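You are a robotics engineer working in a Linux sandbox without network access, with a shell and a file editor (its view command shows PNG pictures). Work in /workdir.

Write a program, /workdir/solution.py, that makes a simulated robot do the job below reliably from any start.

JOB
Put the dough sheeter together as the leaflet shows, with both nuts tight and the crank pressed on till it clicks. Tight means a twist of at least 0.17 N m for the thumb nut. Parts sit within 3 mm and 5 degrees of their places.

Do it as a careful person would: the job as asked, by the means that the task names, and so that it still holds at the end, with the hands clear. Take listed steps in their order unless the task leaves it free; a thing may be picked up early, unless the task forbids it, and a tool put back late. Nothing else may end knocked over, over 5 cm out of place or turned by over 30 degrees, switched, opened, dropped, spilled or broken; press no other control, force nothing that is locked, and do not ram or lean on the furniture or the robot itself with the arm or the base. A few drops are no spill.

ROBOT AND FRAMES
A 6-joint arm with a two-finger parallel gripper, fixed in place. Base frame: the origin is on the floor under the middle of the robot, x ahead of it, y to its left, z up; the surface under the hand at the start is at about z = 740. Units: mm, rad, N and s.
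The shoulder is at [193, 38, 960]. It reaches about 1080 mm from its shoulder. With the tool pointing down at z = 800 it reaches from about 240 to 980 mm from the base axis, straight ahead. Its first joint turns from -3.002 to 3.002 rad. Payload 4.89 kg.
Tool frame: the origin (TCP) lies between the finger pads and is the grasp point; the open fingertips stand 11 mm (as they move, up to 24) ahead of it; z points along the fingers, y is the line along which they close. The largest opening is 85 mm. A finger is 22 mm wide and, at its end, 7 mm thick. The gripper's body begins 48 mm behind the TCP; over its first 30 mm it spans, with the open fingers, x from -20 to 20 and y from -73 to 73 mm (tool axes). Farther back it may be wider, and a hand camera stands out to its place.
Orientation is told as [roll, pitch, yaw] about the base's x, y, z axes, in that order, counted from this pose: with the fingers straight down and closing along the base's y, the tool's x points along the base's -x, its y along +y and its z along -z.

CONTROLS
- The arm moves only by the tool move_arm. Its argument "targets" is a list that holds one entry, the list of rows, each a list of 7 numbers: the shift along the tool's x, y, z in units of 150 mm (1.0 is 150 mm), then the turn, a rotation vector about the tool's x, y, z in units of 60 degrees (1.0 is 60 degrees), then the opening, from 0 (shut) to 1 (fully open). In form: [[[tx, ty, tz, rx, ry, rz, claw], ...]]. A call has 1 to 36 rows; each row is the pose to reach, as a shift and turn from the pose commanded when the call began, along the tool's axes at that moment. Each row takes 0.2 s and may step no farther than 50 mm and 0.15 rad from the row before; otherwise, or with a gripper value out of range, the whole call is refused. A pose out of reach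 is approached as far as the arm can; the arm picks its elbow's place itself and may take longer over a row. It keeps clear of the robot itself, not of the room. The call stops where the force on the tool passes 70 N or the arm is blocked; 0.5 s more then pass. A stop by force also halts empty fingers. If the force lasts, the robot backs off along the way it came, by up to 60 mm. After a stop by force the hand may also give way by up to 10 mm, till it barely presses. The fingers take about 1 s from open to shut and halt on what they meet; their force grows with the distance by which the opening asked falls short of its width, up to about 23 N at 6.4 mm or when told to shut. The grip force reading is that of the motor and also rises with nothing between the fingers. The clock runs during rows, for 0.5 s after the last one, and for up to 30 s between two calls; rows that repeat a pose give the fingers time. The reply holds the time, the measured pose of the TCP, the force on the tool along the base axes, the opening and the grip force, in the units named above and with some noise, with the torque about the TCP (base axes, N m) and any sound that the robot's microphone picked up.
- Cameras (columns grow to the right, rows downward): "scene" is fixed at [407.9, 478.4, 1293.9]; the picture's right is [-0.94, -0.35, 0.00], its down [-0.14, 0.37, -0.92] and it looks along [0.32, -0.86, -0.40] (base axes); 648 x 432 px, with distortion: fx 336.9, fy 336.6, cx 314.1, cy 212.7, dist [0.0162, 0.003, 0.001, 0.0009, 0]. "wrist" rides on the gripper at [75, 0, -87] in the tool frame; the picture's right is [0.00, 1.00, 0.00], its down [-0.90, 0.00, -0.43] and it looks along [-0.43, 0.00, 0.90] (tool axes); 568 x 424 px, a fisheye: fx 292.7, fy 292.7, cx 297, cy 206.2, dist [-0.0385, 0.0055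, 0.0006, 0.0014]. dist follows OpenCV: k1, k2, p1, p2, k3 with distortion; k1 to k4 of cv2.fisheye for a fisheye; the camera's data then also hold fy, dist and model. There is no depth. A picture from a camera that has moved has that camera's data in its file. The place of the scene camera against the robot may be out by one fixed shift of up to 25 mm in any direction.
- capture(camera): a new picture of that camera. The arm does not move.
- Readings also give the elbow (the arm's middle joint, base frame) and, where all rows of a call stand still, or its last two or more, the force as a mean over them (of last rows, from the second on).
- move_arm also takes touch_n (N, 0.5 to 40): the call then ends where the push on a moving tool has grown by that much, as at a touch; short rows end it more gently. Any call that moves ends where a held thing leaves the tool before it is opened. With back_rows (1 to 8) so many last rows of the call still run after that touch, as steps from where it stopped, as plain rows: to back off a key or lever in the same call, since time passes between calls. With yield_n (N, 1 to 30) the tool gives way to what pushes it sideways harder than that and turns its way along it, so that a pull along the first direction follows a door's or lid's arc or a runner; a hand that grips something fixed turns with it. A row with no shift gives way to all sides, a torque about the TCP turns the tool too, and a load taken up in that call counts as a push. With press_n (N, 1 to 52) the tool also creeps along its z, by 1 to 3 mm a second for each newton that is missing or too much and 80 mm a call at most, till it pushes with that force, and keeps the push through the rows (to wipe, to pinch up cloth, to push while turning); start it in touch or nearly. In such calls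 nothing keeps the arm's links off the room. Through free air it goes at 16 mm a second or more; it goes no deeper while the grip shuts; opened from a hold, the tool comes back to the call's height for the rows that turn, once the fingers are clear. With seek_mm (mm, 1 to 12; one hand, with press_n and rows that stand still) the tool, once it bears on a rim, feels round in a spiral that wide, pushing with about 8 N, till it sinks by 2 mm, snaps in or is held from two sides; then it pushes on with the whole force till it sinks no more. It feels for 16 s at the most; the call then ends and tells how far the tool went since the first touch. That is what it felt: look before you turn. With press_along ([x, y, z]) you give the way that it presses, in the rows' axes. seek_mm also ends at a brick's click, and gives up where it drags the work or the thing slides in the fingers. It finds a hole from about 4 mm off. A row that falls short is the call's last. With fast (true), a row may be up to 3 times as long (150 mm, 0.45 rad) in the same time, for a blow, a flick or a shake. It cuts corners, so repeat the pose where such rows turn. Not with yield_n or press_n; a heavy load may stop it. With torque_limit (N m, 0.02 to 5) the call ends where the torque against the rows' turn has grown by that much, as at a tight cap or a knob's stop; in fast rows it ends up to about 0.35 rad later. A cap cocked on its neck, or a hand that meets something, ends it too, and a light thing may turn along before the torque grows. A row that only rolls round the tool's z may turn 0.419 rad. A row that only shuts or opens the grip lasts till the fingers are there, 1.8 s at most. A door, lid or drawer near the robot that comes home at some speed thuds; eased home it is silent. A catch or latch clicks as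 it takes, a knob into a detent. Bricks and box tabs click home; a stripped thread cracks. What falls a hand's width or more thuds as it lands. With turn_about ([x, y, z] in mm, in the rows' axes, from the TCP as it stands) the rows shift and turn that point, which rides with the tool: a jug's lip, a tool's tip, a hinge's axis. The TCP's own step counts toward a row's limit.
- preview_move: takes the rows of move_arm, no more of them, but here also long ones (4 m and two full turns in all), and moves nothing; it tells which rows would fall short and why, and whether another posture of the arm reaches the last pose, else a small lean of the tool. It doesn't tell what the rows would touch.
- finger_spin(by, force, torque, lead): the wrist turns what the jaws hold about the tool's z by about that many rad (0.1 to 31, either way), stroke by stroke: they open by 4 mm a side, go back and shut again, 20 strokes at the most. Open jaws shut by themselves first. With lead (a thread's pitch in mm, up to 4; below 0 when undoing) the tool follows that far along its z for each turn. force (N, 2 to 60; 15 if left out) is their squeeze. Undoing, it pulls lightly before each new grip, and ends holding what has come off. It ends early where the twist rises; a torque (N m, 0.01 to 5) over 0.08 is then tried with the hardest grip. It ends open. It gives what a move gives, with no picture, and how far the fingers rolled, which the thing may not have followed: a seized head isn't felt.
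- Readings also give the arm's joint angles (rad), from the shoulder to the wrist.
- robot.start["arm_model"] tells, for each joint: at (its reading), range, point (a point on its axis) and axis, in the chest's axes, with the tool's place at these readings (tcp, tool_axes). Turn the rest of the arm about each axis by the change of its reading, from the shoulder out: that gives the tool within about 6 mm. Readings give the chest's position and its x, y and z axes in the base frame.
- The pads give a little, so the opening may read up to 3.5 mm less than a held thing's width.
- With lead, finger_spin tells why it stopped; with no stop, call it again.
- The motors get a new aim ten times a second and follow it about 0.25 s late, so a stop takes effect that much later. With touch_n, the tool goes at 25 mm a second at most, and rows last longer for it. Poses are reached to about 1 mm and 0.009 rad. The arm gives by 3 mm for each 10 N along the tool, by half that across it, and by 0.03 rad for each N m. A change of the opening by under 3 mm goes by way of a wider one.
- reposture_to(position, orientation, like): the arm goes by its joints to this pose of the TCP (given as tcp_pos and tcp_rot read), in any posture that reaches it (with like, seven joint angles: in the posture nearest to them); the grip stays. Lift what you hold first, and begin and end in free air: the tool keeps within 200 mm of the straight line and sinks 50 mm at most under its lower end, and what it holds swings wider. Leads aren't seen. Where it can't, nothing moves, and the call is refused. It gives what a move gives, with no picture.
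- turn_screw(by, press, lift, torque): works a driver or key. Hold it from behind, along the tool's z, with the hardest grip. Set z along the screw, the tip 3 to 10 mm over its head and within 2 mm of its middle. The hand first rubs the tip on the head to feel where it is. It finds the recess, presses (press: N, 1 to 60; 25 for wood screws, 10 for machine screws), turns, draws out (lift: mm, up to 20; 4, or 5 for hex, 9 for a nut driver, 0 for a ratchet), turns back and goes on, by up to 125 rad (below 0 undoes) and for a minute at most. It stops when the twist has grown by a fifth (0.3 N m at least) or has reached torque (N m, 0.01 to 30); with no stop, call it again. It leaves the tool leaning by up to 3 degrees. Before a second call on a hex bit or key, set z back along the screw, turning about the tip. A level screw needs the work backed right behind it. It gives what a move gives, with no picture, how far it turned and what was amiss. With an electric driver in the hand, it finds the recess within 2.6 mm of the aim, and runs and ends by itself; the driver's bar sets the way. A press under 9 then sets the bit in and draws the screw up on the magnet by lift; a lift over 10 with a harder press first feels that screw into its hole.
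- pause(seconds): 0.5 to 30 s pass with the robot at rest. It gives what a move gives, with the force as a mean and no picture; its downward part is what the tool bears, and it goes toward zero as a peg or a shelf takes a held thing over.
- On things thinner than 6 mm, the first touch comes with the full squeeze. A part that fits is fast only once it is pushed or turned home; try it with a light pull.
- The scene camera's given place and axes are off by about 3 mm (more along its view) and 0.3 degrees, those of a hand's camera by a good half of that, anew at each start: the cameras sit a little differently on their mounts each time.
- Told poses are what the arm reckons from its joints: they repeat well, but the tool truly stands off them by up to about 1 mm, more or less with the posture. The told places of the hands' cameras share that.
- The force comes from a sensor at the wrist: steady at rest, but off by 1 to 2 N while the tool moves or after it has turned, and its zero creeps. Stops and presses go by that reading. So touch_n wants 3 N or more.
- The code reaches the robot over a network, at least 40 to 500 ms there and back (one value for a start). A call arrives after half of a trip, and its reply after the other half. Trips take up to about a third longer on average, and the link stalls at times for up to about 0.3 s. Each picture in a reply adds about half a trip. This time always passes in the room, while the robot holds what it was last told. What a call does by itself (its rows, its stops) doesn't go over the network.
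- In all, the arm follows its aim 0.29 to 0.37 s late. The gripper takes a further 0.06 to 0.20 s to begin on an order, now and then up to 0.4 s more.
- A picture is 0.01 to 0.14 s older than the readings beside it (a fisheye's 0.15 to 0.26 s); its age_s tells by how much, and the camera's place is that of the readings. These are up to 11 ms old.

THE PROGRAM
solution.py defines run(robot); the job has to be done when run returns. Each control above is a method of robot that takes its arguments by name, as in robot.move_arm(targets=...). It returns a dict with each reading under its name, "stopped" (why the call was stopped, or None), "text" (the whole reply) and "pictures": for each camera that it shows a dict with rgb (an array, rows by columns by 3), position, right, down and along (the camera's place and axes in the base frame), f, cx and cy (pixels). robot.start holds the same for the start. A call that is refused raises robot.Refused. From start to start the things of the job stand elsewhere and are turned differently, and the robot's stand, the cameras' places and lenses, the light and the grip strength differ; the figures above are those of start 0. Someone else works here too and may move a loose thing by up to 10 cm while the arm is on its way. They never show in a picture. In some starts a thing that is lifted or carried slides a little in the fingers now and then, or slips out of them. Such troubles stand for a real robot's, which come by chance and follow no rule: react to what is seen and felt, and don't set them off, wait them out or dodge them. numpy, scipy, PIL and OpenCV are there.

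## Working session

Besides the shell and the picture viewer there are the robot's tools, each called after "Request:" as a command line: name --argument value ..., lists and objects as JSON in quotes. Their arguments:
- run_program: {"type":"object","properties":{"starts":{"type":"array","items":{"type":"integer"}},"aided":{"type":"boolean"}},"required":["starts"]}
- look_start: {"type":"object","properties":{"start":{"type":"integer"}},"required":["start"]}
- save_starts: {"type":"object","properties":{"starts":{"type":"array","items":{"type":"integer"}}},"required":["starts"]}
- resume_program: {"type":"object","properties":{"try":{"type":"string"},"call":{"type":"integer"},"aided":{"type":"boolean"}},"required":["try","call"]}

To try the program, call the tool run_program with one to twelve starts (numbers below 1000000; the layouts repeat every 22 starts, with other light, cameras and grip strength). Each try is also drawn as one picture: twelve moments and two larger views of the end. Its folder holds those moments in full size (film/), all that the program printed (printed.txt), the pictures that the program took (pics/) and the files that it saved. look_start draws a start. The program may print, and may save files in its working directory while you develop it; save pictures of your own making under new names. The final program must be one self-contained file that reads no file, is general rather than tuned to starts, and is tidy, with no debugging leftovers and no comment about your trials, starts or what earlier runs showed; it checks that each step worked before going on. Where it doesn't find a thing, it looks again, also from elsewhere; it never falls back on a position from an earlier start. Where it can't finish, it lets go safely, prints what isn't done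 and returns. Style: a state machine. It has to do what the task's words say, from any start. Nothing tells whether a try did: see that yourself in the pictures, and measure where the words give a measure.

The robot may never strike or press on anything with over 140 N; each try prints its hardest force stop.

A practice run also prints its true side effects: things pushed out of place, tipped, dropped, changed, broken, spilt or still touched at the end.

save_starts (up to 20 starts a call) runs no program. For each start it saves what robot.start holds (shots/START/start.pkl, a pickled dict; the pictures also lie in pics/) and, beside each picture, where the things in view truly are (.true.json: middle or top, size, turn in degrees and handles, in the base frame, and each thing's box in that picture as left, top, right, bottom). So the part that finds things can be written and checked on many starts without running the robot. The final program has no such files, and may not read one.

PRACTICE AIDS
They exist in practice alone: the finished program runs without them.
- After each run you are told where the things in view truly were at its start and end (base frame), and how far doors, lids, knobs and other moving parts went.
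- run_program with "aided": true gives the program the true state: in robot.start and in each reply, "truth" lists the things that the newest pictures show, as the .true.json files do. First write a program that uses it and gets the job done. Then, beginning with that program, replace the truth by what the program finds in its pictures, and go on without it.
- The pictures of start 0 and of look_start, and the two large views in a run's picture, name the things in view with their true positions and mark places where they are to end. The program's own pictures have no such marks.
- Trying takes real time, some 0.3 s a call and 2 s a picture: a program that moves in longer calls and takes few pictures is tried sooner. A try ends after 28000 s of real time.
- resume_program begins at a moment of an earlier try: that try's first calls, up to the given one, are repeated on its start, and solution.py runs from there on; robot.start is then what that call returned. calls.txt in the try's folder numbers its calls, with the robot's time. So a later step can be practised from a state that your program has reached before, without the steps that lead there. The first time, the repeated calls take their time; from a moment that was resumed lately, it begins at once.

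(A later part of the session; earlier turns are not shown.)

```bash
cd /workdir/dev; cat src/5_room.py src/6_planner.py
```

```text
# --------------------------------------------------------------------------------------- the room

SEARCH_ORDER = [DRIVE_ROLLER, PLAIN_ROLLER, FEED_TABLE, TAKE_OFF_TABLE, FINGER_GUARD, FLOUR_PAN, CAP_BAR,
                GAP_BLOCK, TOP_BLOCK, BED_BLOCK, CRANK, THUMB_NUT]  # large things first: small ones fit into them
BOARD = 11.5  # the boards that things are delivered on are lower than this


def table_outline(chart, pictures):
    """The corners of the wooden top, as far as the pictures show it."""
    top = (chart.share("wood", pictures, TABLE_TOP) > 0.6).astype(np.uint8)
    for narrowest in (3, 15):
        top = cv2.morphologyEx(top, cv2.MORPH_OPEN, np.ones((narrowest, narrowest)))
        patches = cv2.findContours(top, cv2.RETR_EXTERNAL, cv2.CHAIN_APPROX_SIMPLE)[0]
        if not patches:
            raise Trouble("the table isn't in view")
        largest = max(patches, key=cv2.contourArea)
        top = cv2.fillPoly(np.zeros_like(top), [largest], 1)
    return cv2.boxPoints(cv2.minAreaRect(largest)) * chart.cell + chart.corner


class Room:
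    """What has been seen of the table and the things on it."""

    def __init__(self):
        self.height = TABLE_TOP
        self.corners = None
        self.frame = None
        self.leaflet = []
        self.missing = [Thing(step.kind, SAME) for step in STEPS]
        self.loose = []
        self.fitted = {}  # step: thing
        self.homes = {}  # kind: its pose on its stand

    def things(self, without=None):
        return [t for t in (self.frame, *self.leaflet, *self.fitted.values(), *self.loose) if t and t is not without]

    def seat(self, step):
        return self.frame.pose @ step.seat

    def solids(self, without=None):
        stands = [kind.stand.hull.at(home) for kind, home in self.homes.items()]
        return stands + [thing.hull for thing in self.things(without)]

    def obstacles(self, without=None, floor=0.0):
        return Boxes.joined([Boxes.between((-1500, 1500, -1500, 1500, 0, self.height + floor)), *self.solids(without)])

    def tallest_loose(self):
        """The height of the tallest thing that someone may have put in the way."""
        return max([CRADLE_HEIGHT] + [thing.top[2] - self.height for thing in self.loose])

    def chart(self):
        return Chart(self.corners.mean(0), np.ptp(self.corners, axis=0).max() / 2)

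    def relief(self, chart, without=None):
        """For each cell, how high whatever stands there reaches over the table."""
        heights = np.zeros(chart.places.shape[:2], np.float32)
        boxes = [corners for solid in self.solids(without) for corners in solid.lattice((-1, 1))]
        for corners in sorted(boxes, key=lambda corners: corners[:, 2].max()):
            cv2.fillConvexPoly(heights, cv2.convexHull(chart.cells(corners)), corners[:, 2].max() - self.height)
        return heights

    def room_around(self, chart, free):
        """For each cell, how far it is from the table's edge and from the cells that aren't free."""
        table = cv2.fillConvexPoly(np.zeros(free.shape, np.uint8), chart.cells(self.corners), 1)
        return cv2.distanceTransform(table * free, cv2.DIST_L2, 3).clip(0, 999) * chart.cell

    def free_spot(self, thing):
        """A point of the table in easy reach with room for the thing and the hand."""
        chart = self.chart()
        room = np.minimum(self.room_around(chart, self.relief(chart, thing) <= 0), thing.kind.shape.radius + 85)
        strain = np.maximum(abs(norm(chart.places - SHOULDER[:2], axis=2) - 650) - 130, 0)
        worth = room - strain - 0.04 * norm(chart.places - thing.middle[:2], axis=2)
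        return np.r_[chart.places[np.unravel_index(worth.argmax(), worth.shape)], self.height]

    def on_table(self, thing):
        lowest = apply(thing.pose, thing.kind.shape.fixed_edges[:, :3])[:, 2].min()
        within = cv2.pointPolygonTest(self.corners.astype(np.float32), thing.middle[:2].tolist(), False) > 0
        return within and lowest > self.height - 4

    def note_fallen(self, thing):
        """Takes a thing that has fallen to lie on whatever is below."""
        ground = self.height + np.median(self.relief(Chart(thing.middle, 20), thing))
        thing.pose = shift((ground - thing.corners[:, 2].min()) * Z) @ thing.pose
        thing.upset = True
        self.loose.append(thing)

    def note_missing(self, thing):
        self.loose.remove(thing)
        self.missing.append(thing)

    def note_seen(self, thing, pose):
        thing.pose = pose
        if thing.kind.stand and not thing.handled and not thing.upset:
            self.homes[thing.kind] = pose

    def search(self, thing, pictures, chart, count, farthest=1120, **limits):
        """Where on the chart the thing may be, the likeliest place first."""
        relief, rests = self.relief(chart, thing), thing.kind.rests
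        at_hand = self.room_around(chart, norm(chart.places - SHOULDER[:2], axis=2) < farthest) > 5
        if thing.upset:
            levels, cells = np.unique(relief.round(), return_counts=True)
            grounds = {level: abs(relief - level) < 2 for level in levels[cells * chart.cell ** 2 > 2000]}
        else:
            rests = [shift(-np.r_[thing.middle[:2], self.height]) @ thing.pose] if thing.handled else rests[:1]
            grounds = {0: self.room_around(chart, relief < BOARD) > 5}
        found = [each for level, allowed in grounds.items()
                 for each in find(thing.kind, [shift((self.height + level) * Z) @ rest for rest in rests], pictures,
                                  chart, 1 if level else count, allowed & at_hand, self.things(thing), **limits)]
        return sorted(found, key=lambda each: -each.score)

    def find_frame(self, pictures):
        self.corners = table_outline(Chart(SHOULDER, 1500, cell=5), pictures)
        frames = self.search(self.frame or Thing(FRAME, SAME), pictures, self.chart(), 2)
        if not frames or frames[0].score < SEEN:
            raise Trouble("the frame isn't in view")
        self.frame = frames[0]
        if not self.leaflet:
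            facing = rotation_vector(self.frame.pose)[2] + np.arange(-8, 9, 2)
            self.leaflet = self.search(Thing(LEAFLET, SAME), pictures, self.chart(), 3, np.inf, headings=facing)[:1]
            for leaflet in self.leaflet:
                self.note_seen(leaflet, leaflet.pose)

    def calibrate(self, pictures):
        """Sets the frame's place and the camera's place on the tool right, by views of the frame from all round."""
        camera, told = pictures[0].camera, pictures[0].camera.mount
        rough = fit(FRAME.shape, self.frame.pose, pictures, (9, 9, 0, 0, 0, 3), self.leaflet,
                    reaches=np.geomspace(18, 3, 24), mount_freedom=(1, 1, 1, 0.03, 0.03, 0.03))
        pose = fit(FRAME.shape, rough, pictures, (9, 9, 0.3, 0.05, 0.05, 3), self.leaflet,
                   reaches=(4, 3, 3, 2, 2, 1.5, 1.5), mount_freedom=(1.5, 1.5, 2, 0.2, 0.2, 0.2))
        if likeness(FRAME, pose, pictures, self.leaflet) < SURE:
            camera.mount = told
            raise Trouble("the views of the frame don't agree")
        self.frame.pose, self.height = pose, pose[2, 3]

    def find_loose(self, pictures):
        """Looks all over the table for the things that are missing or no longer where they were."""
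        for thing in list(self.loose):
            if not self.still_there(thing, best_pictures(thing, pictures, self.things(thing))):
                self.note_missing(thing)
        for thing in sorted(self.missing, key=lambda thing: (thing.upset, SEARCH_ORDER.index(thing.kind))):
            found = self.search(thing, pictures, self.chart(), 5)
            if found and found[0].score > 0.8 * SEEN:
                self.note_seen(thing, found[0].pose)
            elif not (thing.upset and any(self.follow_up(thing, lead, pictures) for lead in found[:2])):
                continue
            self.missing.remove(thing)
            self.loose.append(thing)

    def follow_up(self, thing, lead, pictures):
        """Tells whether a fallen thing lies at a place where it was seen only roughly."""
        thing.pose = lead.pose
        return self.find_again(thing, best_pictures(thing, pictures, self.things(thing)))

    def still_there(self, thing, pictures):
        others = self.things(thing)
        pose = fit(thing.kind.shape, thing.pose, pictures, ON_TABLE, others)
        return likeness(thing.kind, pose, pictures, others) > 0.8 * SEEN

    def find_again(self, thing, pictures):
        """Looks for a thing round the place where it was; tells whether it is there."""
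        kind, others = thing.kind, self.things(thing)

        def rated(pose, credit=0.0):
            return Thing(kind, pose, likeness(kind, pose, pictures, others) + credit)

        leads = self.search(thing, pictures, Chart(thing.middle, 130 + kind.shape.radius), 2)[:6]
        found = [rated(lead.pose) for lead in leads if thing.upset or lead.score > 0.8 * SEEN]
        expected = self.homes.get(kind) if thing.upset else thing.pose
        if expected is not None:
            found.append(rated(best_fit(kind, [expected], pictures, others, 2).pose, 0.08 * thing.handled))
        if thing.upset and all(each.score < SURE for each in found):
            centres = [each.middle for each in (thing, *leads[:1])]
            guesses = [*(each.pose for each in found), *slanted_guesses(kind, centres, pictures, self.height)]
            poses = [fit(kind.shape, guess, pictures, ANYHOW, others, reaches=range(9, 1, -1)) for guess in guesses]
            found += filter(self.on_table, (rated(pose, -0.11) for pose in poses))
        found = [each for each in found if each.score > SEEN]
        if found:
            self.note_seen(thing, likeliest(found, pictures, others).pose)
        return bool(found)

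    def find_in_guides(self, step, pictures):
        """The step's part as it is seen in or over its seat, or None."""
        kind, seat, others = step.kind, self.seat(step), self.things(self.fitted.get(step))
        guesses = [seat @ shift(height * Z) for height in np.arange(0, kind.travel + 6, 5)]
        guesses += [seat @ shift((0, aside, 6)) for aside in (-7, 7)]
        poses = [fit(kind.shape, guess, pictures, (0.3, 0.3, 1, 0.4, 0.4, 0.4), others,
                     guess @ shift(kind.shape.middle), (4, 3, 2, 2)) for guess in guesses]
        scores = [likeness(kind, pose, pictures, others) + 0.04 * (pose is poses[0]) for pose in poses]
        return poses[np.argmax(scores)] if max(scores) > 0.8 * SEEN else None

    def refresh(self, picture, centre, without=None):
        """Follows those loose things near the centre that the picture shows to have been moved."""
        for thing in self.loose:
            others = self.things(thing)
            if thing is not without and norm(thing.middle - centre) < 170 + thing.kind.shape.radius \
                    and picture.shows(thing.corners, others).mean() > 0.7 \
                    and not self.still_there(thing, [picture]):
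                self.find_again(thing, [picture])


# --------------------------------------------------------------------------------------- planning

BACK_OFF = 45  # how far from a grip the hand stands before and after it


def clearance(tool, body, obstacles):
    """The least gap between the obstacles and the arm with the body that it carries (in the tool's axes)."""
    links = arm_links(tool)
    return Boxes.joined([links, body.at(tool)]).gap(obstacles) if links else -np.inf


def route(start, goal, body, obstacles):
    """A way up, over and down to the goal, no higher than is needed to pass over everything."""
    ends = [(pose, body.at(pose).lattice((-1, 1))[..., 2].min()) for pose in (start, goal)]
    for height in TABLE_TOP + np.arange(50, 340, 10):
        up, over = (within_reach(shift(max(0, height - bottom) * Z) @ pose) for pose, bottom in ends)
        across = swing(up, over)
        if all(clearance(pose, body, obstacles) > 16 for pose in [up, *across]):
            break
    return [*straight(start, up), *across, *straight(over, goal)]


@dataclass
class Hold:
    """The hand on a part at one place."""
    cost: float
    tool: np.ndarray
    part: np.ndarray
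    opening: float  # of the fingers, as they come or go
    fall: float = 0.0  # how far short of that place the hand has to stop


def cheapest(options):
    return min(filter(None, options), key=lambda option: option.cost, default=None)


def hold_at(grip, poses, obstacles, steepest=70, plays=(16, 9, 5), most_fall=0.0):
    """The best way to have this grip on a part that is at any one of the poses, or None."""
    def strain(tool):
        return lean(tool) / 20 + abs(yaw_and_lean(tool)[0] - bearing(origin(tool))[0]) / 200

    def gaps(tool, shut, opened):
        yield clearance(tool, shut, obstacles)
        for way in (0, BACK_OFF / 2, BACK_OFF):
            yield clearance(tool @ shift(-way * Z), opened, obstacles)
        yield clearance(shift(20 * Z) @ tool, shut, obstacles)
        yield clearance(within_reach(shift(90 * Z) @ tool @ shift(-BACK_OFF * Z)), opened, obstacles)

    best = None
    ways = [(strain(pose @ grip.tool), pose) for pose in poses if lean(pose @ grip.tool) <= steepest]
    for (cost, pose), fall, play in itertools.product(sorted(ways, key=lambda way: way[0]),
                                                      np.arange(0, most_fall + 0.1), plays):
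        cost += fall / 2 + 8 / play
        if best and cost >= best.cost:
            continue
        tool = shift(fall * Z) @ pose @ grip.tool
        if all(gap > 1.2 for gap in gaps(tool, hand(grip.width), hand(grip.width + play))):
            best = Hold(cost, tool, pose, grip.width + play, fall)
    return best


def hold_in_seat(kind, grip, seat, obstacles, leeway=0):
    poses = [] if grip.spare else [seat @ shift(-kind.drift * Y) @ way for way in kind.alike]
    return hold_at(grip, poses, obstacles, kind.steepest + leeway, (9, 5), kind.fall)


@dataclass
class Plan:
    cost: float
    grip: Grip
    pick: Hold
    put: Hold
    final: bool  # whether the part goes to its seat, or to the table for a new grip


def stopovers(thing, room, tipping=False):
    """The poses in which the thing could be set down: on its stand, or in a free spot."""
    kind, spot = thing.kind, shift(room.free_spot(thing))
    rests = [kind.grounded(way) for way in (SAME, *(kind.tipping if tipping and kind.tipping else kind.toppled))]
    on_stand = []
    if kind.stand:
        on_stand = [room.homes[kind] @ way for way in kind.alike[::1 + len(kind.alike) // 24] if kind in room.homes]
        rests = [] if on_stand and kind.rolls else rests[1:]
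    poses, solids = [spot @ heading @ rest for rest in rests for heading in turns(Z, 45)], Boxes.joined(room.solids(thing))
    return on_stand + [pose for pose in poses if kind.shape.hull.at(pose).gap(solids) > 8]


def plan_moves(thing, seat, room):
    """The first pick and put on the cheapest way to the seat, with new grips on the table if need be."""
    kind, obstacles = thing.kind, room.obstacles(thing)
    picks = {grip: hold_at(grip, [thing.pose @ way for way in kind.alike], obstacles) for grip in kind.grips}
    picks = {grip: pick for grip, pick in picks.items() if pick}
    puts = {grip: hold_in_seat(kind, grip, seat, obstacles) for grip in picks}
    direct = cheapest(Plan(grip.cost + picks[grip].cost + put.cost, grip, picks[grip], put, True)
                      for grip, put in puts.items() if put)
    if direct or not picks:
        return direct

    stops = [{grip: hold_at(grip, [pose], obstacles, 62, (16,)) for grip in kind.grips}
             for pose in stopovers(thing, room)]
    puts = {grip: hold_in_seat(kind, grip, seat, obstacles) for grip in kind.grips}
    to_go = {grip: grip.cost + put.cost for grip, put in puts.items() if put}
    for _ in range(3):
        options = []
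        for holds in stops:
            onward = [hold.cost + to_go[grip] for grip, hold in holds.items() if hold and grip in to_go]
            options += [(grip, hold, grip.cost + hold.cost + min(onward)) for grip, hold in holds.items()
                        if hold and onward]
        relay = cheapest(Plan(picks[grip].cost + cost, grip, picks[grip], put, False)
                         for grip, put, cost in options if grip in picks)
        if relay:
            return relay
        for grip, _, cost in options:
            to_go[grip] = min(cost, to_go.get(grip, np.inf))
    return None


def plan_clearing(thing, room):
    """A pick and put that sets the thing down in a free spot, by any grip that there is room for."""
    kind, obstacles = thing.kind, room.obstacles(thing)
    stops, poses = stopovers(thing, room, tipping=True), [thing.pose @ way for way in kind.alike]
    for slants in ([SAME], [turn(Y, angle) for angle in (-6, -3, 3, 6)],
                   [turn(Y, angle) @ turn(X, roll) for angle in (-5, 0, 5) for roll in (-7, 7)]):
        plans = []
        for square, slant in itertools.product(kind.grips, slants):
            grip = Grip(square.tool @ about(shift((fingertip(square.width) - 6) * Z), slant), square.width, square.cost)
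            pick = hold_at(grip, poses, obstacles)
            put = pick and hold_at(grip, stops, obstacles, 62)
            plans.append(put and Plan(grip.cost + pick.cost + put.cost, grip, pick, put, False))
        if any(plans):
            return cheapest(plans)
    return None


def in_sight(thing, tool, room, camera):
    return not any(other.hides(thing.top[None], origin(tool @ camera.mount))[0] for other in room.things(thing))


def viewpoints(thing, room, camera, slants, sides, distances):
    """Those poses of the tool that are free and show the thing, from so far off the vertical and to the side."""
    obstacles = room.obstacles(floor=room.tallest_loose())
    for slant, side, distance in itertools.product(slants, sides, distances):
        facing = turn(Z, bearing(thing.middle)[0] + side) @ turn(Y, -slant)
        eye = thing.middle + apply(facing, distance * Z)
        tool = shift(eye) @ facing @ turn(Y, 10) @ DOWN @ shift(-origin(camera.mount))
        if clearance(tool, hand(WIDEST), obstacles) > 20 and in_sight(thing, tool, room, camera):
            yield tool
```

```bash
cd /workdir/dev; cat src/7_job.py src/8_run.py src/9_dev.py
```

```text
# ---------------------------------------------------------------------------------------- the job

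HOVER = 18  # how far over its guides a part is held for the last look
THREAD = 5.7  # how far a nut has to be screwed down
PITCH = 1.0
NUT_TORQUE = 0.25  # N m; 0.17 are asked for
FIRM = (0.5, 0.1, 0.3, 0.1, 0.1, 0.1)  # how far a part may be off in a firm grip; z is the line of closing
SLID = (3, 3, 0.3, 0.2, 0.2, 4)  # and in one that it has slid in
MOST_SETBACKS = 9  # for each step; a new grip on the table counts as one


class Assembly:
    """The job as a state machine. Each state is a method that returns the next state."""

    def __init__(self, robot):
        self.arm, self.room = Arm(robot), Room()
        self.step = STEPS[0]
        self.part = self.plan = None
        self.in_hand = None  # the held part's pose in the tool's axes
        self.tried_again = False  # with the present grip
        self.setbacks = Counter()
        self.flaws = []

    def run(self, state):
        while state:
            try:
                state = state()
            except Trouble as trouble:
                state = self.after(trouble)

    def after(self, trouble):
        print(f"{self.step.name}: {trouble}")
        self.setbacks[self.step] += 1
        return self.recover if self.setbacks[self.step] <= MOST_SETBACKS + 2 else self.finish

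    # helpers

    def to_do(self):
        return [step for step in STEPS if step not in self.room.fitted]

    def laden(self):
        return self.in_hand is not None and self.arm.width > 1.5

    def holding(self):
        """Whether the fingers are as far apart as the planned grip has them."""
        return self.laden() and -4 < self.arm.width - self.plan.grip.width < 2

    def travel(self, goal):
        load = [] if self.in_hand is None else [self.part.kind.shape.hull.at(self.in_hand)]
        body = Boxes.joined([hand(max(self.arm.width, self.arm.opening)), *load])
        self.arm.go(route(self.arm.aim, goal, body, self.room.obstacles(floor=self.room.tallest_loose())))

    def picture_from(self, tool):
        if tool is not self.arm.aim:
            self.travel(tool)
        return self.arm.picture()

    def sweep(self):
        """Pictures from high above, to the left and to the right for as far as the table goes."""
        pictures, first = [], bearing(origin(self.arm.tool))[0] + 9 * (self.setbacks[self.step] % 3)
        stations = [(580, 12), (815, 0)]
        for side, start in ((1, first), (-1, first - 23)):
            for direction in np.unique(np.clip(start + 23 * side * np.arange(6), -90, 90))[::side]:
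                ahead = Chart(at_bearing(direction, 720, 0), 90)
                if pictures and sum(ahead.share(c, pictures, TABLE_TOP) for c in ("wood", FRAME.colour)).mean() < 0.2:
                    break
                for distance, tilt in stations:
                    tool = shift(at_bearing(direction, distance, TABLE_TOP + 330)) @ turn(Z, direction) @ turn(Y, tilt)
                    pictures.append(self.picture_from(within_reach(tool @ DOWN)))
                stations.reverse()
        return pictures

    def pictures_round(self, thing, angles, nearest):
        """Pictures of a thing from so far off the vertical and to the side, where the arm gets there."""
        views = [next(viewpoints(thing, self.room, self.arm.camera, [slant, slant - 12], [side, side - 35, side + 35],
                                 nearest + np.array([0, 30, 70, 130])), None) for slant, side in angles]
        return [self.picture_from(view) for view in views if view is not None] or [self.arm.picture()]

    def way_out(self):
        return self.room.seat(self.step)[:3, 2] if self.plan.final else Z

    def goal(self, height):
        """The tool's pose that holds the part so far short of where it is to go."""
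        return shift(height * self.way_out()) @ self.plan.put.part @ inverse(self.in_hand)

    def height(self):
        """How far the part in the hand is short of where it is to go."""
        return (origin(self.arm.tool) - origin(self.goal(0))) @ self.way_out()

    def look_at_hand(self, picture):
        """Sees how the part sits in the fingers; tells whether it has slid."""
        kind, pictures, others = self.part.kind, [picture], self.room.things()
        pads = self.arm.tool @ shift((fingertip(self.arm.width) - 8) * Z) @ turn(X, 90)
        firm = fit(kind.shape, self.arm.tool @ self.in_hand, pictures, FIRM, others, pads, (5, 4, 3, 2, 2))
        poses = [firm] + [fit(kind.shape, guess, pictures, SLID, others, pads, (6, 4, 3, 2, 2))
                          for guess in (firm, *edge_guesses(kind.shape, firm, pictures, pads, 25, 3))]
        scores = [likeness(kind, pose, pictures, others) + 0.08 * (pose is firm) - 0.004 * sum(apart(firm, pose))
                  for pose in poses]
        if not self.holding() or max(scores) < 0.7 * SEEN:
            raise Trouble("it has slid far in the fingers")
        self.part.pose = poses[np.argmax(scores)]
        self.in_hand = inverse(self.arm.tool) @ self.part.pose
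        distance, angle = apart(firm, self.part.pose)
        return distance > 1.5 or angle > 2.5

    def present_grip(self):
        return Grip(inverse(self.in_hand), self.plan.grip.width, 0)

    def off_seat(self, pose):
        """How far the part's middle is from its place at this pose, in the seat's axes."""
        middle = self.part.kind.shape.middle
        return apply(inverse(self.room.seat(self.step)) @ pose, middle) - middle

    def in_guides(self, pose):
        return self.part.kind is self.step.kind and norm(self.off_seat(pose)[:2]) < 10

    def draw_out(self):
        """Draws the held part out of its guides; tells whether it was in or over them."""
        pose = self.arm.tool @ self.in_hand
        if self.in_guides(pose):
            way = (self.part.kind.travel + HOVER - self.off_seat(pose)[2]) * self.room.seat(self.step)[:3, 2]
            self.arm.move(shift(way) @ self.arm.aim, 5)
        return self.in_guides(pose)

    def is_fast(self):
        """Tries the held part with a light pull, and eases it back by half of the way that it came."""
        start = self.arm.aim
        fast = self.arm.feel(shift(8 * self.way_out()) @ start, 4, 0.5) and self.holding()
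        self.arm.move(partway(start, self.arm.aim, 0.4))
        return fast

    # states

    def survey(self):
        """Finds the frame, sets the camera right by it and finds the loose parts."""
        self.arm.opening = WIDEST
        room, pictures = self.room, self.sweep()
        room.find_frame(pictures)
        near = self.pictures_round(room.frame, ((12, -140), (35, -80), (0, -20), (40, 10), (35, 80), (12, 130)), 250)
        room.calibrate(near)
        room.find_loose(pictures + near)
        return self.choose

    def search(self):
        """Looks all over the table for what is missing; from the second time on, however it may lie."""
        self.arm.opening = WIDEST
        self.room.find_loose(self.sweep())
        for thing in self.room.missing:
            thing.upset |= thing.kind is self.step.kind
        return self.choose

    def choose(self):
        """Takes up the leaflet's next step."""
        if not self.to_do() or self.setbacks[self.to_do()[0]] > MOST_SETBACKS:
            return self.finish
        self.step = self.to_do()[0]
        parts = [thing for thing in self.room.loose if thing.kind is self.step.kind]
        if not parts:
            raise Trouble("it wasn't found")
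        self.part = min(parts, key=lambda thing: (not thing.handled, bearing(thing.middle)[1]))
        return self.locate

    def locate(self):
        """Looks where the part and its neighbours are now; from the second view on, however it may lie."""
        views = viewpoints(self.part, self.room, self.arm.camera, (10, 22, 35), (0, 60, -60), (300, 380))
        self.arm.opening = WIDEST
        for view in itertools.islice(views, 0, 5, 2):
            picture = self.picture_from(view)
            if self.room.find_again(self.part, [picture]):
                self.room.refresh(picture, self.part.middle, self.part)
                return self.examine if self.part.upset else self.prepare
            self.part.upset = True
        self.room.note_missing(self.part)
        raise Trouble("it isn't where it was")

    def examine(self):
        """Looks from several sides how a fallen part lies."""
        if not self.room.find_again(self.part, self.pictures_round(self.part, ((32, -75), (25, 0), (32, 75)), 210)):
            self.room.note_missing(self.part)
            raise Trouble("it can't be made out")
        return self.prepare

    def prepare(self):
        """Plans the grip; where there is no room for one, the part or a neighbour is moved first."""
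        self.plan = plan_moves(self.part, self.room.seat(self.step), self.room)
        if not self.plan and self.in_guides(self.part.pose):
            self.setbacks[self.step] += 1
            return self.nudge
        gaps = {thing: thing.hull.gap(self.part.hull, 99) for thing in self.room.loose}
        for thing in sorted(gaps, key=gaps.get):
            if not self.plan and gaps[thing] < 70 and (thing.upset or not (thing.kind.stand or thing.handled)):
                self.part, self.plan = thing, plan_clearing(thing, self.room)
        if not self.plan:
            raise Trouble("there is no way to grip it")
        self.setbacks[self.step] += not self.plan.final
        return self.reach

    def nudge(self):
        """Strokes a part that has come to rest beside its seat into it, with the shut fingertips."""
        frame, obstacles, shut = self.room.frame, self.room.obstacles(self.part), hand(0)
        aside = frame.pose[:3, :3] @ (self.off_seat(self.part.pose) * (1, 1, 0))
        place = shift(self.part.top + aside + (fingertip(0) - 8) * Z - origin(frame.pose)) @ frame.pose
        tool = max((place @ way @ DOWN for way in turns(Z, 90)), key=lambda tool: clearance(tool, shut, obstacles))
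        if clearance(tool, shut, obstacles) < 1:
            raise Trouble("there is no way to get at it")
        self.arm.opening = 0
        self.travel(shift(25 * Z) @ tool)
        if self.arm.feel(tool, 4, 1):
            self.arm.follow(straight(self.arm.aim, shift(-1.5 * aside) @ self.arm.aim, 1), press_n=6)
        self.arm.move(shift(BACK_OFF * Z) @ self.arm.aim, 10)
        self.arm.set_opening(WIDEST)
        self.room.loose.remove(self.part)
        return self.verify

    def reach(self):
        """Has a close look at the part and puts the open fingers round it."""
        pick, kind, others = self.plan.pick, self.part.kind, self.room.things(self.part)
        self.arm.opening = pick.opening
        pictures = [self.picture_from(pick.tool @ shift(-BACK_OFF * Z))]
        seen = best_fit(kind, [pick.part], pictures, others, 2, ON_TABLE / 8)
        if seen.score < 0.8 * SEEN:
            self.part.upset |= self.setbacks[self.step] > 1
            raise Trouble("it has been moved")
        self.part.pose = seen.pose
        tool = seen.pose @ self.plan.grip.tool
        if self.arm.follow(straight(tool @ shift(-BACK_OFF * Z), tool, 4), touch_n=6):
            self.arm.move(tool @ shift(-BACK_OFF * Z))
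            raise Trouble("the fingers met something")
        return self.grasp

    def grasp(self):
        self.in_hand = inverse(self.plan.grip.tool)
        self.arm.set_opening(0)
        self.part.handled, self.part.upset = True, not self.holding()
        if self.part.upset:
            self.in_hand = None
            self.arm.set_opening(self.plan.pick.opening)
            self.arm.move(self.arm.aim @ shift(-BACK_OFF * Z))
            raise Trouble("the fingers didn't get hold of it")
        self.room.loose.remove(self.part)
        self.tried_again = False
        if not self.draw_out():
            self.arm.move(shift(20 * Z) @ self.arm.aim, 6)
        return self.carry

    def carry(self):
        self.travel(self.goal(HOVER + self.plan.final * self.part.kind.travel))
        return self.align if self.plan.final else self.set_down

    def align(self):
        """Looks how the part sits in the fingers and where exactly its guides are."""
        kind, frame, picture = self.part.kind, self.room.frame, self.arm.picture()
        if self.look_at_hand(picture):
            put = hold_in_seat(kind, self.present_grip(), self.room.seat(self.step), self.room.obstacles(), 15)
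            if not put or apart(put.tool, self.arm.tool)[1] > 15:
                raise Trouble("it has slid in the fingers")
            self.plan.put = put
        seen = fit(FRAME.shape, frame.pose, [picture], (0.5, 0.5, 0.05, 0, 0, 0.05),
                   [self.part, *self.room.things(frame)], shift(origin(self.goal(0))))
        self.plan.put.part = seen @ inverse(frame.pose) @ self.plan.put.part
        frame.pose = seen
        return self.screw if kind is THUMB_NUT else self.press_on if kind is CRANK else self.insert

    def set_down(self):
        self.arm.feel(self.goal(-6), 3, 1.5)
        return self.release

    def lower(self):
        """Lowers the part onto whatever is below and lets go of it there."""
        self.arm.feel(shift((self.room.height - self.arm.aim[2, 3]) * Z) @ self.arm.aim, 3, 3)
        self.arm.set_opening(self.plan.grip.width + 12)
        self.part.pose, self.in_hand = self.arm.tool @ self.in_hand, None
        self.room.note_fallen(self.part)
        self.arm.move(self.arm.aim @ shift(-BACK_OFF * Z), 10)
        return self.choose

    def insert(self):
        """Feels the part into its guides and down to its seat."""
        travel, fall = self.part.kind.travel, self.plan.put.fall
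        heights = [*np.arange(travel + 4, travel - 5, -1.5), *np.arange(travel - 5, fall + 3, -4),
                   *np.arange(min(travel - 5, fall + 3), fall or -2, -1.5), fall or -2]
        self.arm.move(self.goal(travel + 6))
        self.arm.follow(map(self.goal, heights), touch_n=5)
        caught_at = np.inf
        while self.holding() and fall + 1.5 < self.height() < caught_at - 5:
            caught_at = self.height()
            self.arm.press(-Z, 9, 3, seek_mm=3)
        if not self.holding() or self.height() > fall + 3:
            raise Trouble("it didn't go down to its seat")
        return self.release

    def screw(self):
        """Sets the nut on the tip of its stud and starts the thread."""
        self.arm.move(self.goal(THUMB_NUT.travel + 5))
        self.arm.feel(self.goal(0), 3, 1)
        if self.holding() and self.height() > THREAD + 1.5:
            self.arm.press(-Z, 8, 3, seek_mm=3)
        if not self.holding() or abs(self.height() - THREAD) > 2.8:
            raise Trouble("it didn't go onto its stud")
        squarely = shift(THREAD * Z) @ self.plan.put.part @ self.plan.grip.tool
        if max(apart(self.arm.tool, squarely)) > 1.4:
            self.arm.set_opening(self.plan.put.opening + 4)
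            self.arm.move(squarely)
            self.arm.set_opening(0)
            self.in_hand = inverse(self.plan.grip.tool)
        self.arm.follow([self.arm.aim @ turn(Z, angle) for angle in range(10, 100, 10)], press_n=5)
        return self.tighten

    def tighten(self):
        """Turns the nut down, stroke by stroke, till it is tight."""
        for _ in range(6):
            if "torque asked" in self.arm.call("finger_spin", by=25, torque=NUT_TORQUE, lead=PITCH):
                return self.release
            if self.height() < -2.5:
                break
        self.flaws.append(f"the {self.step.name} isn't tight")
        return self.release

    def press_on(self):
        """Pushes the crank onto the splined shaft till it clicks."""
        self.arm.move(self.goal(CRANK.travel + 6))
        self.arm.feel(self.goal(-5), 5, 1)
        for force in (10, 15, 20):
            if self.holding() and not self.arm.clicked:
                on_rim = {"seek_mm": 3} if self.height() > CRANK.travel - 7 else {}
                self.arm.press(-self.way_out(), force, 8, **on_rim)
        if not self.arm.clicked and not (self.holding() and self.height() < 3 and self.is_fast()):
            raise Trouble("it didn't click")
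        return self.release

    def release(self):
        self.arm.set_opening(self.plan.put.opening)
        self.part.pose, self.in_hand = self.plan.put.part, None
        if not self.plan.final:
            self.part.upset = self.plan.put.part[2, :3] @ self.plan.pick.part[2, :3] < 0.9  # turned over
            self.room.loose.append(self.part)
        self.arm.move(self.arm.aim @ shift(-BACK_OFF * Z), 10)
        return self.verify if self.plan.final else self.choose

    def verify(self):
        """Looks whether the part sits in its place."""
        seat = self.part.pose = self.room.seat(self.step)
        views = [self.arm.aim] if in_sight(self.part, self.arm.aim, self.room, self.arm.camera) else []
        views += viewpoints(self.part, self.room, self.arm.camera, (35, 22), (70, -70, 0), [270])
        pictures, pose, enough = [], None, min(len(views), 2 if self.setbacks[self.step] else 1)
        for view in views[:3]:
            pictures.append(self.picture_from(view))
            pose = self.room.find_in_guides(self.step, pictures)
            if pose is not None and np.less(apart(pose, seat), (2.7, 4.5)).all() and len(pictures) >= enough:
                self.room.fitted[self.step] = self.part
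                return self.choose
        if pose is None:
            self.room.note_fallen(self.part)
        else:
            self.part.pose = pose
            self.room.loose.append(self.part)
        raise Trouble("it isn't in its place")

    def recover(self):
        """A part that is still held gets one more try and is then set down; one that is lost is looked for."""
        if self.laden():
            if self.draw_out() and self.plan.final and not self.tried_again:
                self.tried_again = True
                return self.align
            grip = self.present_grip()
            put = hold_at(grip, stopovers(self.part, self.room), self.room.obstacles(), 62)
            if not put:
                return self.lower
            self.plan = Plan(put.cost, grip, self.plan.pick, put, False)
            return self.carry
        if self.in_hand is not None:
            self.part.pose, self.in_hand = self.arm.tool @ self.in_hand, None
            if self.in_guides(self.part.pose):
                self.arm.move(self.arm.aim @ shift(-BACK_OFF * Z), 10)
                self.arm.set_opening(WIDEST)
                return self.verify
            self.room.note_fallen(self.part)
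        if self.setbacks[self.step] > MOST_SETBACKS:
            return self.finish
        if not self.room.loose and not self.room.fitted:
            return self.survey
        return self.search if self.room.missing else self.choose

    def finish(self):
        """Frees the hand, takes it clear and says what isn't done."""
        try:
            if self.laden():
                self.lower()
            self.arm.move(within_reach(shift(max(0, TABLE_TOP + 300 - self.arm.aim[2, 3]) * Z) @ self.arm.aim))
        except Trouble as trouble:
            self.flaws.append(f"the hand isn't clear ({trouble})")
        self.flaws += [f"the {step.name} isn't in its place" for step in self.to_do()]
        print(f"Not done: {'; '.join(self.flaws)}." if self.flaws else "The dough sheeter is put together.")


def run(robot):
    job = Assembly(robot)
    job.run(job.survey)


# ---- development wrapper
import pickle, time, os, io, json
np.set_printoptions(suppress=True, precision=2, linewidth=170)
_G = globals(); _T0 = time.time()
_NAMES = {id(v): k for k, v in list(_G.items()) if isinstance(v, Kind) or (isinstance(v, type) and v.__module__ == Kind.__module__)}
_ALL = list(STEPS); _STEPS = {id(s): i for i, s in enumerate(STEPS)}
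class _P(pickle.Pickler):
    def persistent_id(self, o):
        if id(o) in _NAMES: return ('g', _NAMES[id(o)])
        if id(o) in _STEPS: return ('s', _STEPS[id(o)])
class _U(pickle.Unpickler):
    def persistent_load(self, p): return _G[p[1]] if p[0] == 'g' else _ALL[p[1]]
def _six(T): return '(%5.2f %5.2f %5.2f |%5.2f %5.2f %5.2f)' % (*origin(T), *rotation_vector(T))
class _Robot:
    def __init__(self, robot, n=0):
        self.r, self.n, self.start, self.Refused, self.job, self.tag = robot, n, robot.start, robot.Refused, None, ''
        self.log = open('log.txt', 'w', buffering=1)
    def __getattr__(self, name):
        def call(**k):
            if self.n > 750 or time.time() - _T0 > 3000: raise RuntimeError('dev limit')
            rep = getattr(self.r, name)(**k); self.n += 1; j = self.job
            if name == 'capture':
                d = dict(rep['pictures']['wrist'], tool=j.arm.tool, width=j.arm.width, mount=j.arm.camera.mount, truth=rep.get('truth'))
                pickle.dump(d, open('pic_%03d_%s.pkl' % (self.n, self.tag), 'wb'))
            else:
                T = shift(rep['tcp_pos']); T[:3, :3] = Rotation.from_euler('xyz', rep['tcp_rot']).as_matrix()
                F = j.room.frame.pose if j.room.frame else SAME
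                opts = {a: (np.round(b, 2).tolist()) for a, b in k.items() if a != 'targets'}
                heard = [l for l in rep['text'].split('\n') if not l.startswith(('t:', 'tcp', 'wrist', 'moment', 'gr', 'joint', 'elbow', 'chest', 'stopped', 'mean'))]
                print('    #%d t%.0f %s%s %s p%s F%s M%s w%.1f g%.0f %s %s' % (self.n, rep['t'], name[:6], len(k['targets'][0]) if 'targets' in k else '', opts or '', origin(inverse(F) @ T).round(1),
                      (F[:3, :3].T @ rep['wrist_force']).round(1), (F[:3, :3].T @ rep['moment']).round(2), rep['gripper_width'], rep['grasp_force'], (rep['stopped'] or '').split('; the commanded')[0].replace('the force on the tool changed by as much as was asked', 'touch').replace('stopped in ', ''), ' / '.join(heard)[:400]), file=self.log)
            return rep
        return call
def _spy(R):
    f0, l0 = _G['fit'], _G['likeness']
    import sys
    def f(shape, pose, pictures, *a, **k):
        out = f0(shape, pose, pictures, *a, **k); who = sys._getframe(1).f_code.co_name
        if who not in ('best_fit', 'find_in_guides', 'still_there', 'find_again'):
            c = shift(shape.middle); print('      fit', who, 'frame' if shape is FRAME.shape else '', _six(inverse(pose @ c) @ out @ c), file=R.log)
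        return out
    def l(kind, *a, **k):
        out = l0(kind, *a, **k); who = sys._getframe(1).f_code.co_name
        if who not in ('<genexpr>', 'find_in_guides'): print('      likeness', who, kind.name, '%.2f' % out, file=R.log)
        return out
    b0 = _G['best_fit']
    def b(kind, guesses, *a):
        out = b0(kind, guesses, *a); c = shift(kind.shape.middle)
        if sys._getframe(1).f_code.co_name == 'reach': print('      fit reach', _six(inverse(guesses[0] @ c) @ out.pose @ c), '\n      likeness reach', kind.name, '%.2f' % out.score, file=R.log)
        return out
    _G['fit'], _G['likeness'], _G['best_fit'] = f, l, b
    g0 = Room.find_in_guides
    def g(self, step, pictures):
        out = g0(self, step, pictures)
        print('      guides', step.name, None if out is None else (_six(inverse(self.seat(step)) @ out), '%.2f' % l0(step.kind, out, pictures, self.things(self.fitted.get(step)))), file=R.log)
        return out
    Room.find_in_guides = g
_STATES = 'nudge lower tighten examine survey choose locate prepare reach grasp carry align set_down insert screw press_on release verify finish recover give_up push_home inspect tamp search'.split()
def _wrap(job, R, stop):
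    for name in _STATES:
        if hasattr(job, name):
            def state(f=getattr(job, name), name=name):
                if time.time() - _T0 > 3000: raise RuntimeError('dev limit')
                R.tag = name; step = job.step.name if job.step else ''
                print('%s [%s] call %d cpu %.0f' % (name.upper(), step, R.n, time.process_time()), file=R.log)
                d = {k: v for k, v in vars(job).items() if k not in _STATES and k != 'arm'}
                _P(open('state_%03d_%s.pkl' % (R.n, name), 'wb')).dump((d, {k: v for k, v in vars(job.arm).items() if k not in ('robot', 'reply')}))
                if stop and stop(job, name): return None
                return f()
            setattr(job, name, state)
def load_job(path, robot=None):
    d, a = _U(open(path, 'rb')).load(); job = Assembly.__new__(Assembly); vars(job).update(d)
    job.arm = Arm.__new__(Arm); vars(job.arm).update(a); job.arm.robot = robot; job.arm.reply = robot and robot.start
    return job
RESUME = STOP = SCRIPT = None
def run(robot):
    if RESUME:
        n, name = os.path.basename(RESUME)[6:-4].split('_', 1); R = _Robot(robot, int(n)); job = load_job(RESUME, R)
    else:
        R = _Robot(robot); job = Assembly(R); name = 'survey'
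    if not hasattr(job.arm, 'aim'): job.arm.aim = job.arm.tool
    R.job = job; _spy(R); _wrap(job, R, STOP); m0 = job.arm.camera.mount
    after = job.after
    def noted(t):
        print('TROUBLE', t, file=R.log); return after(t)
    type(job).after = lambda self, t: noted(t)
    if SCRIPT: SCRIPT(job, R)
    else: job.run(getattr(job, name))
    print('END mount', _six(inverse(m0) @ job.arm.camera.mount), 'calls', R.n, 'cpu %.0f wall %.0f' % (time.process_time(), time.time() - _T0), 'left', len(job.to_do()), 'MB', __import__('resource').getrusage(0).ru_maxrss // 1024, file=R.log)
```

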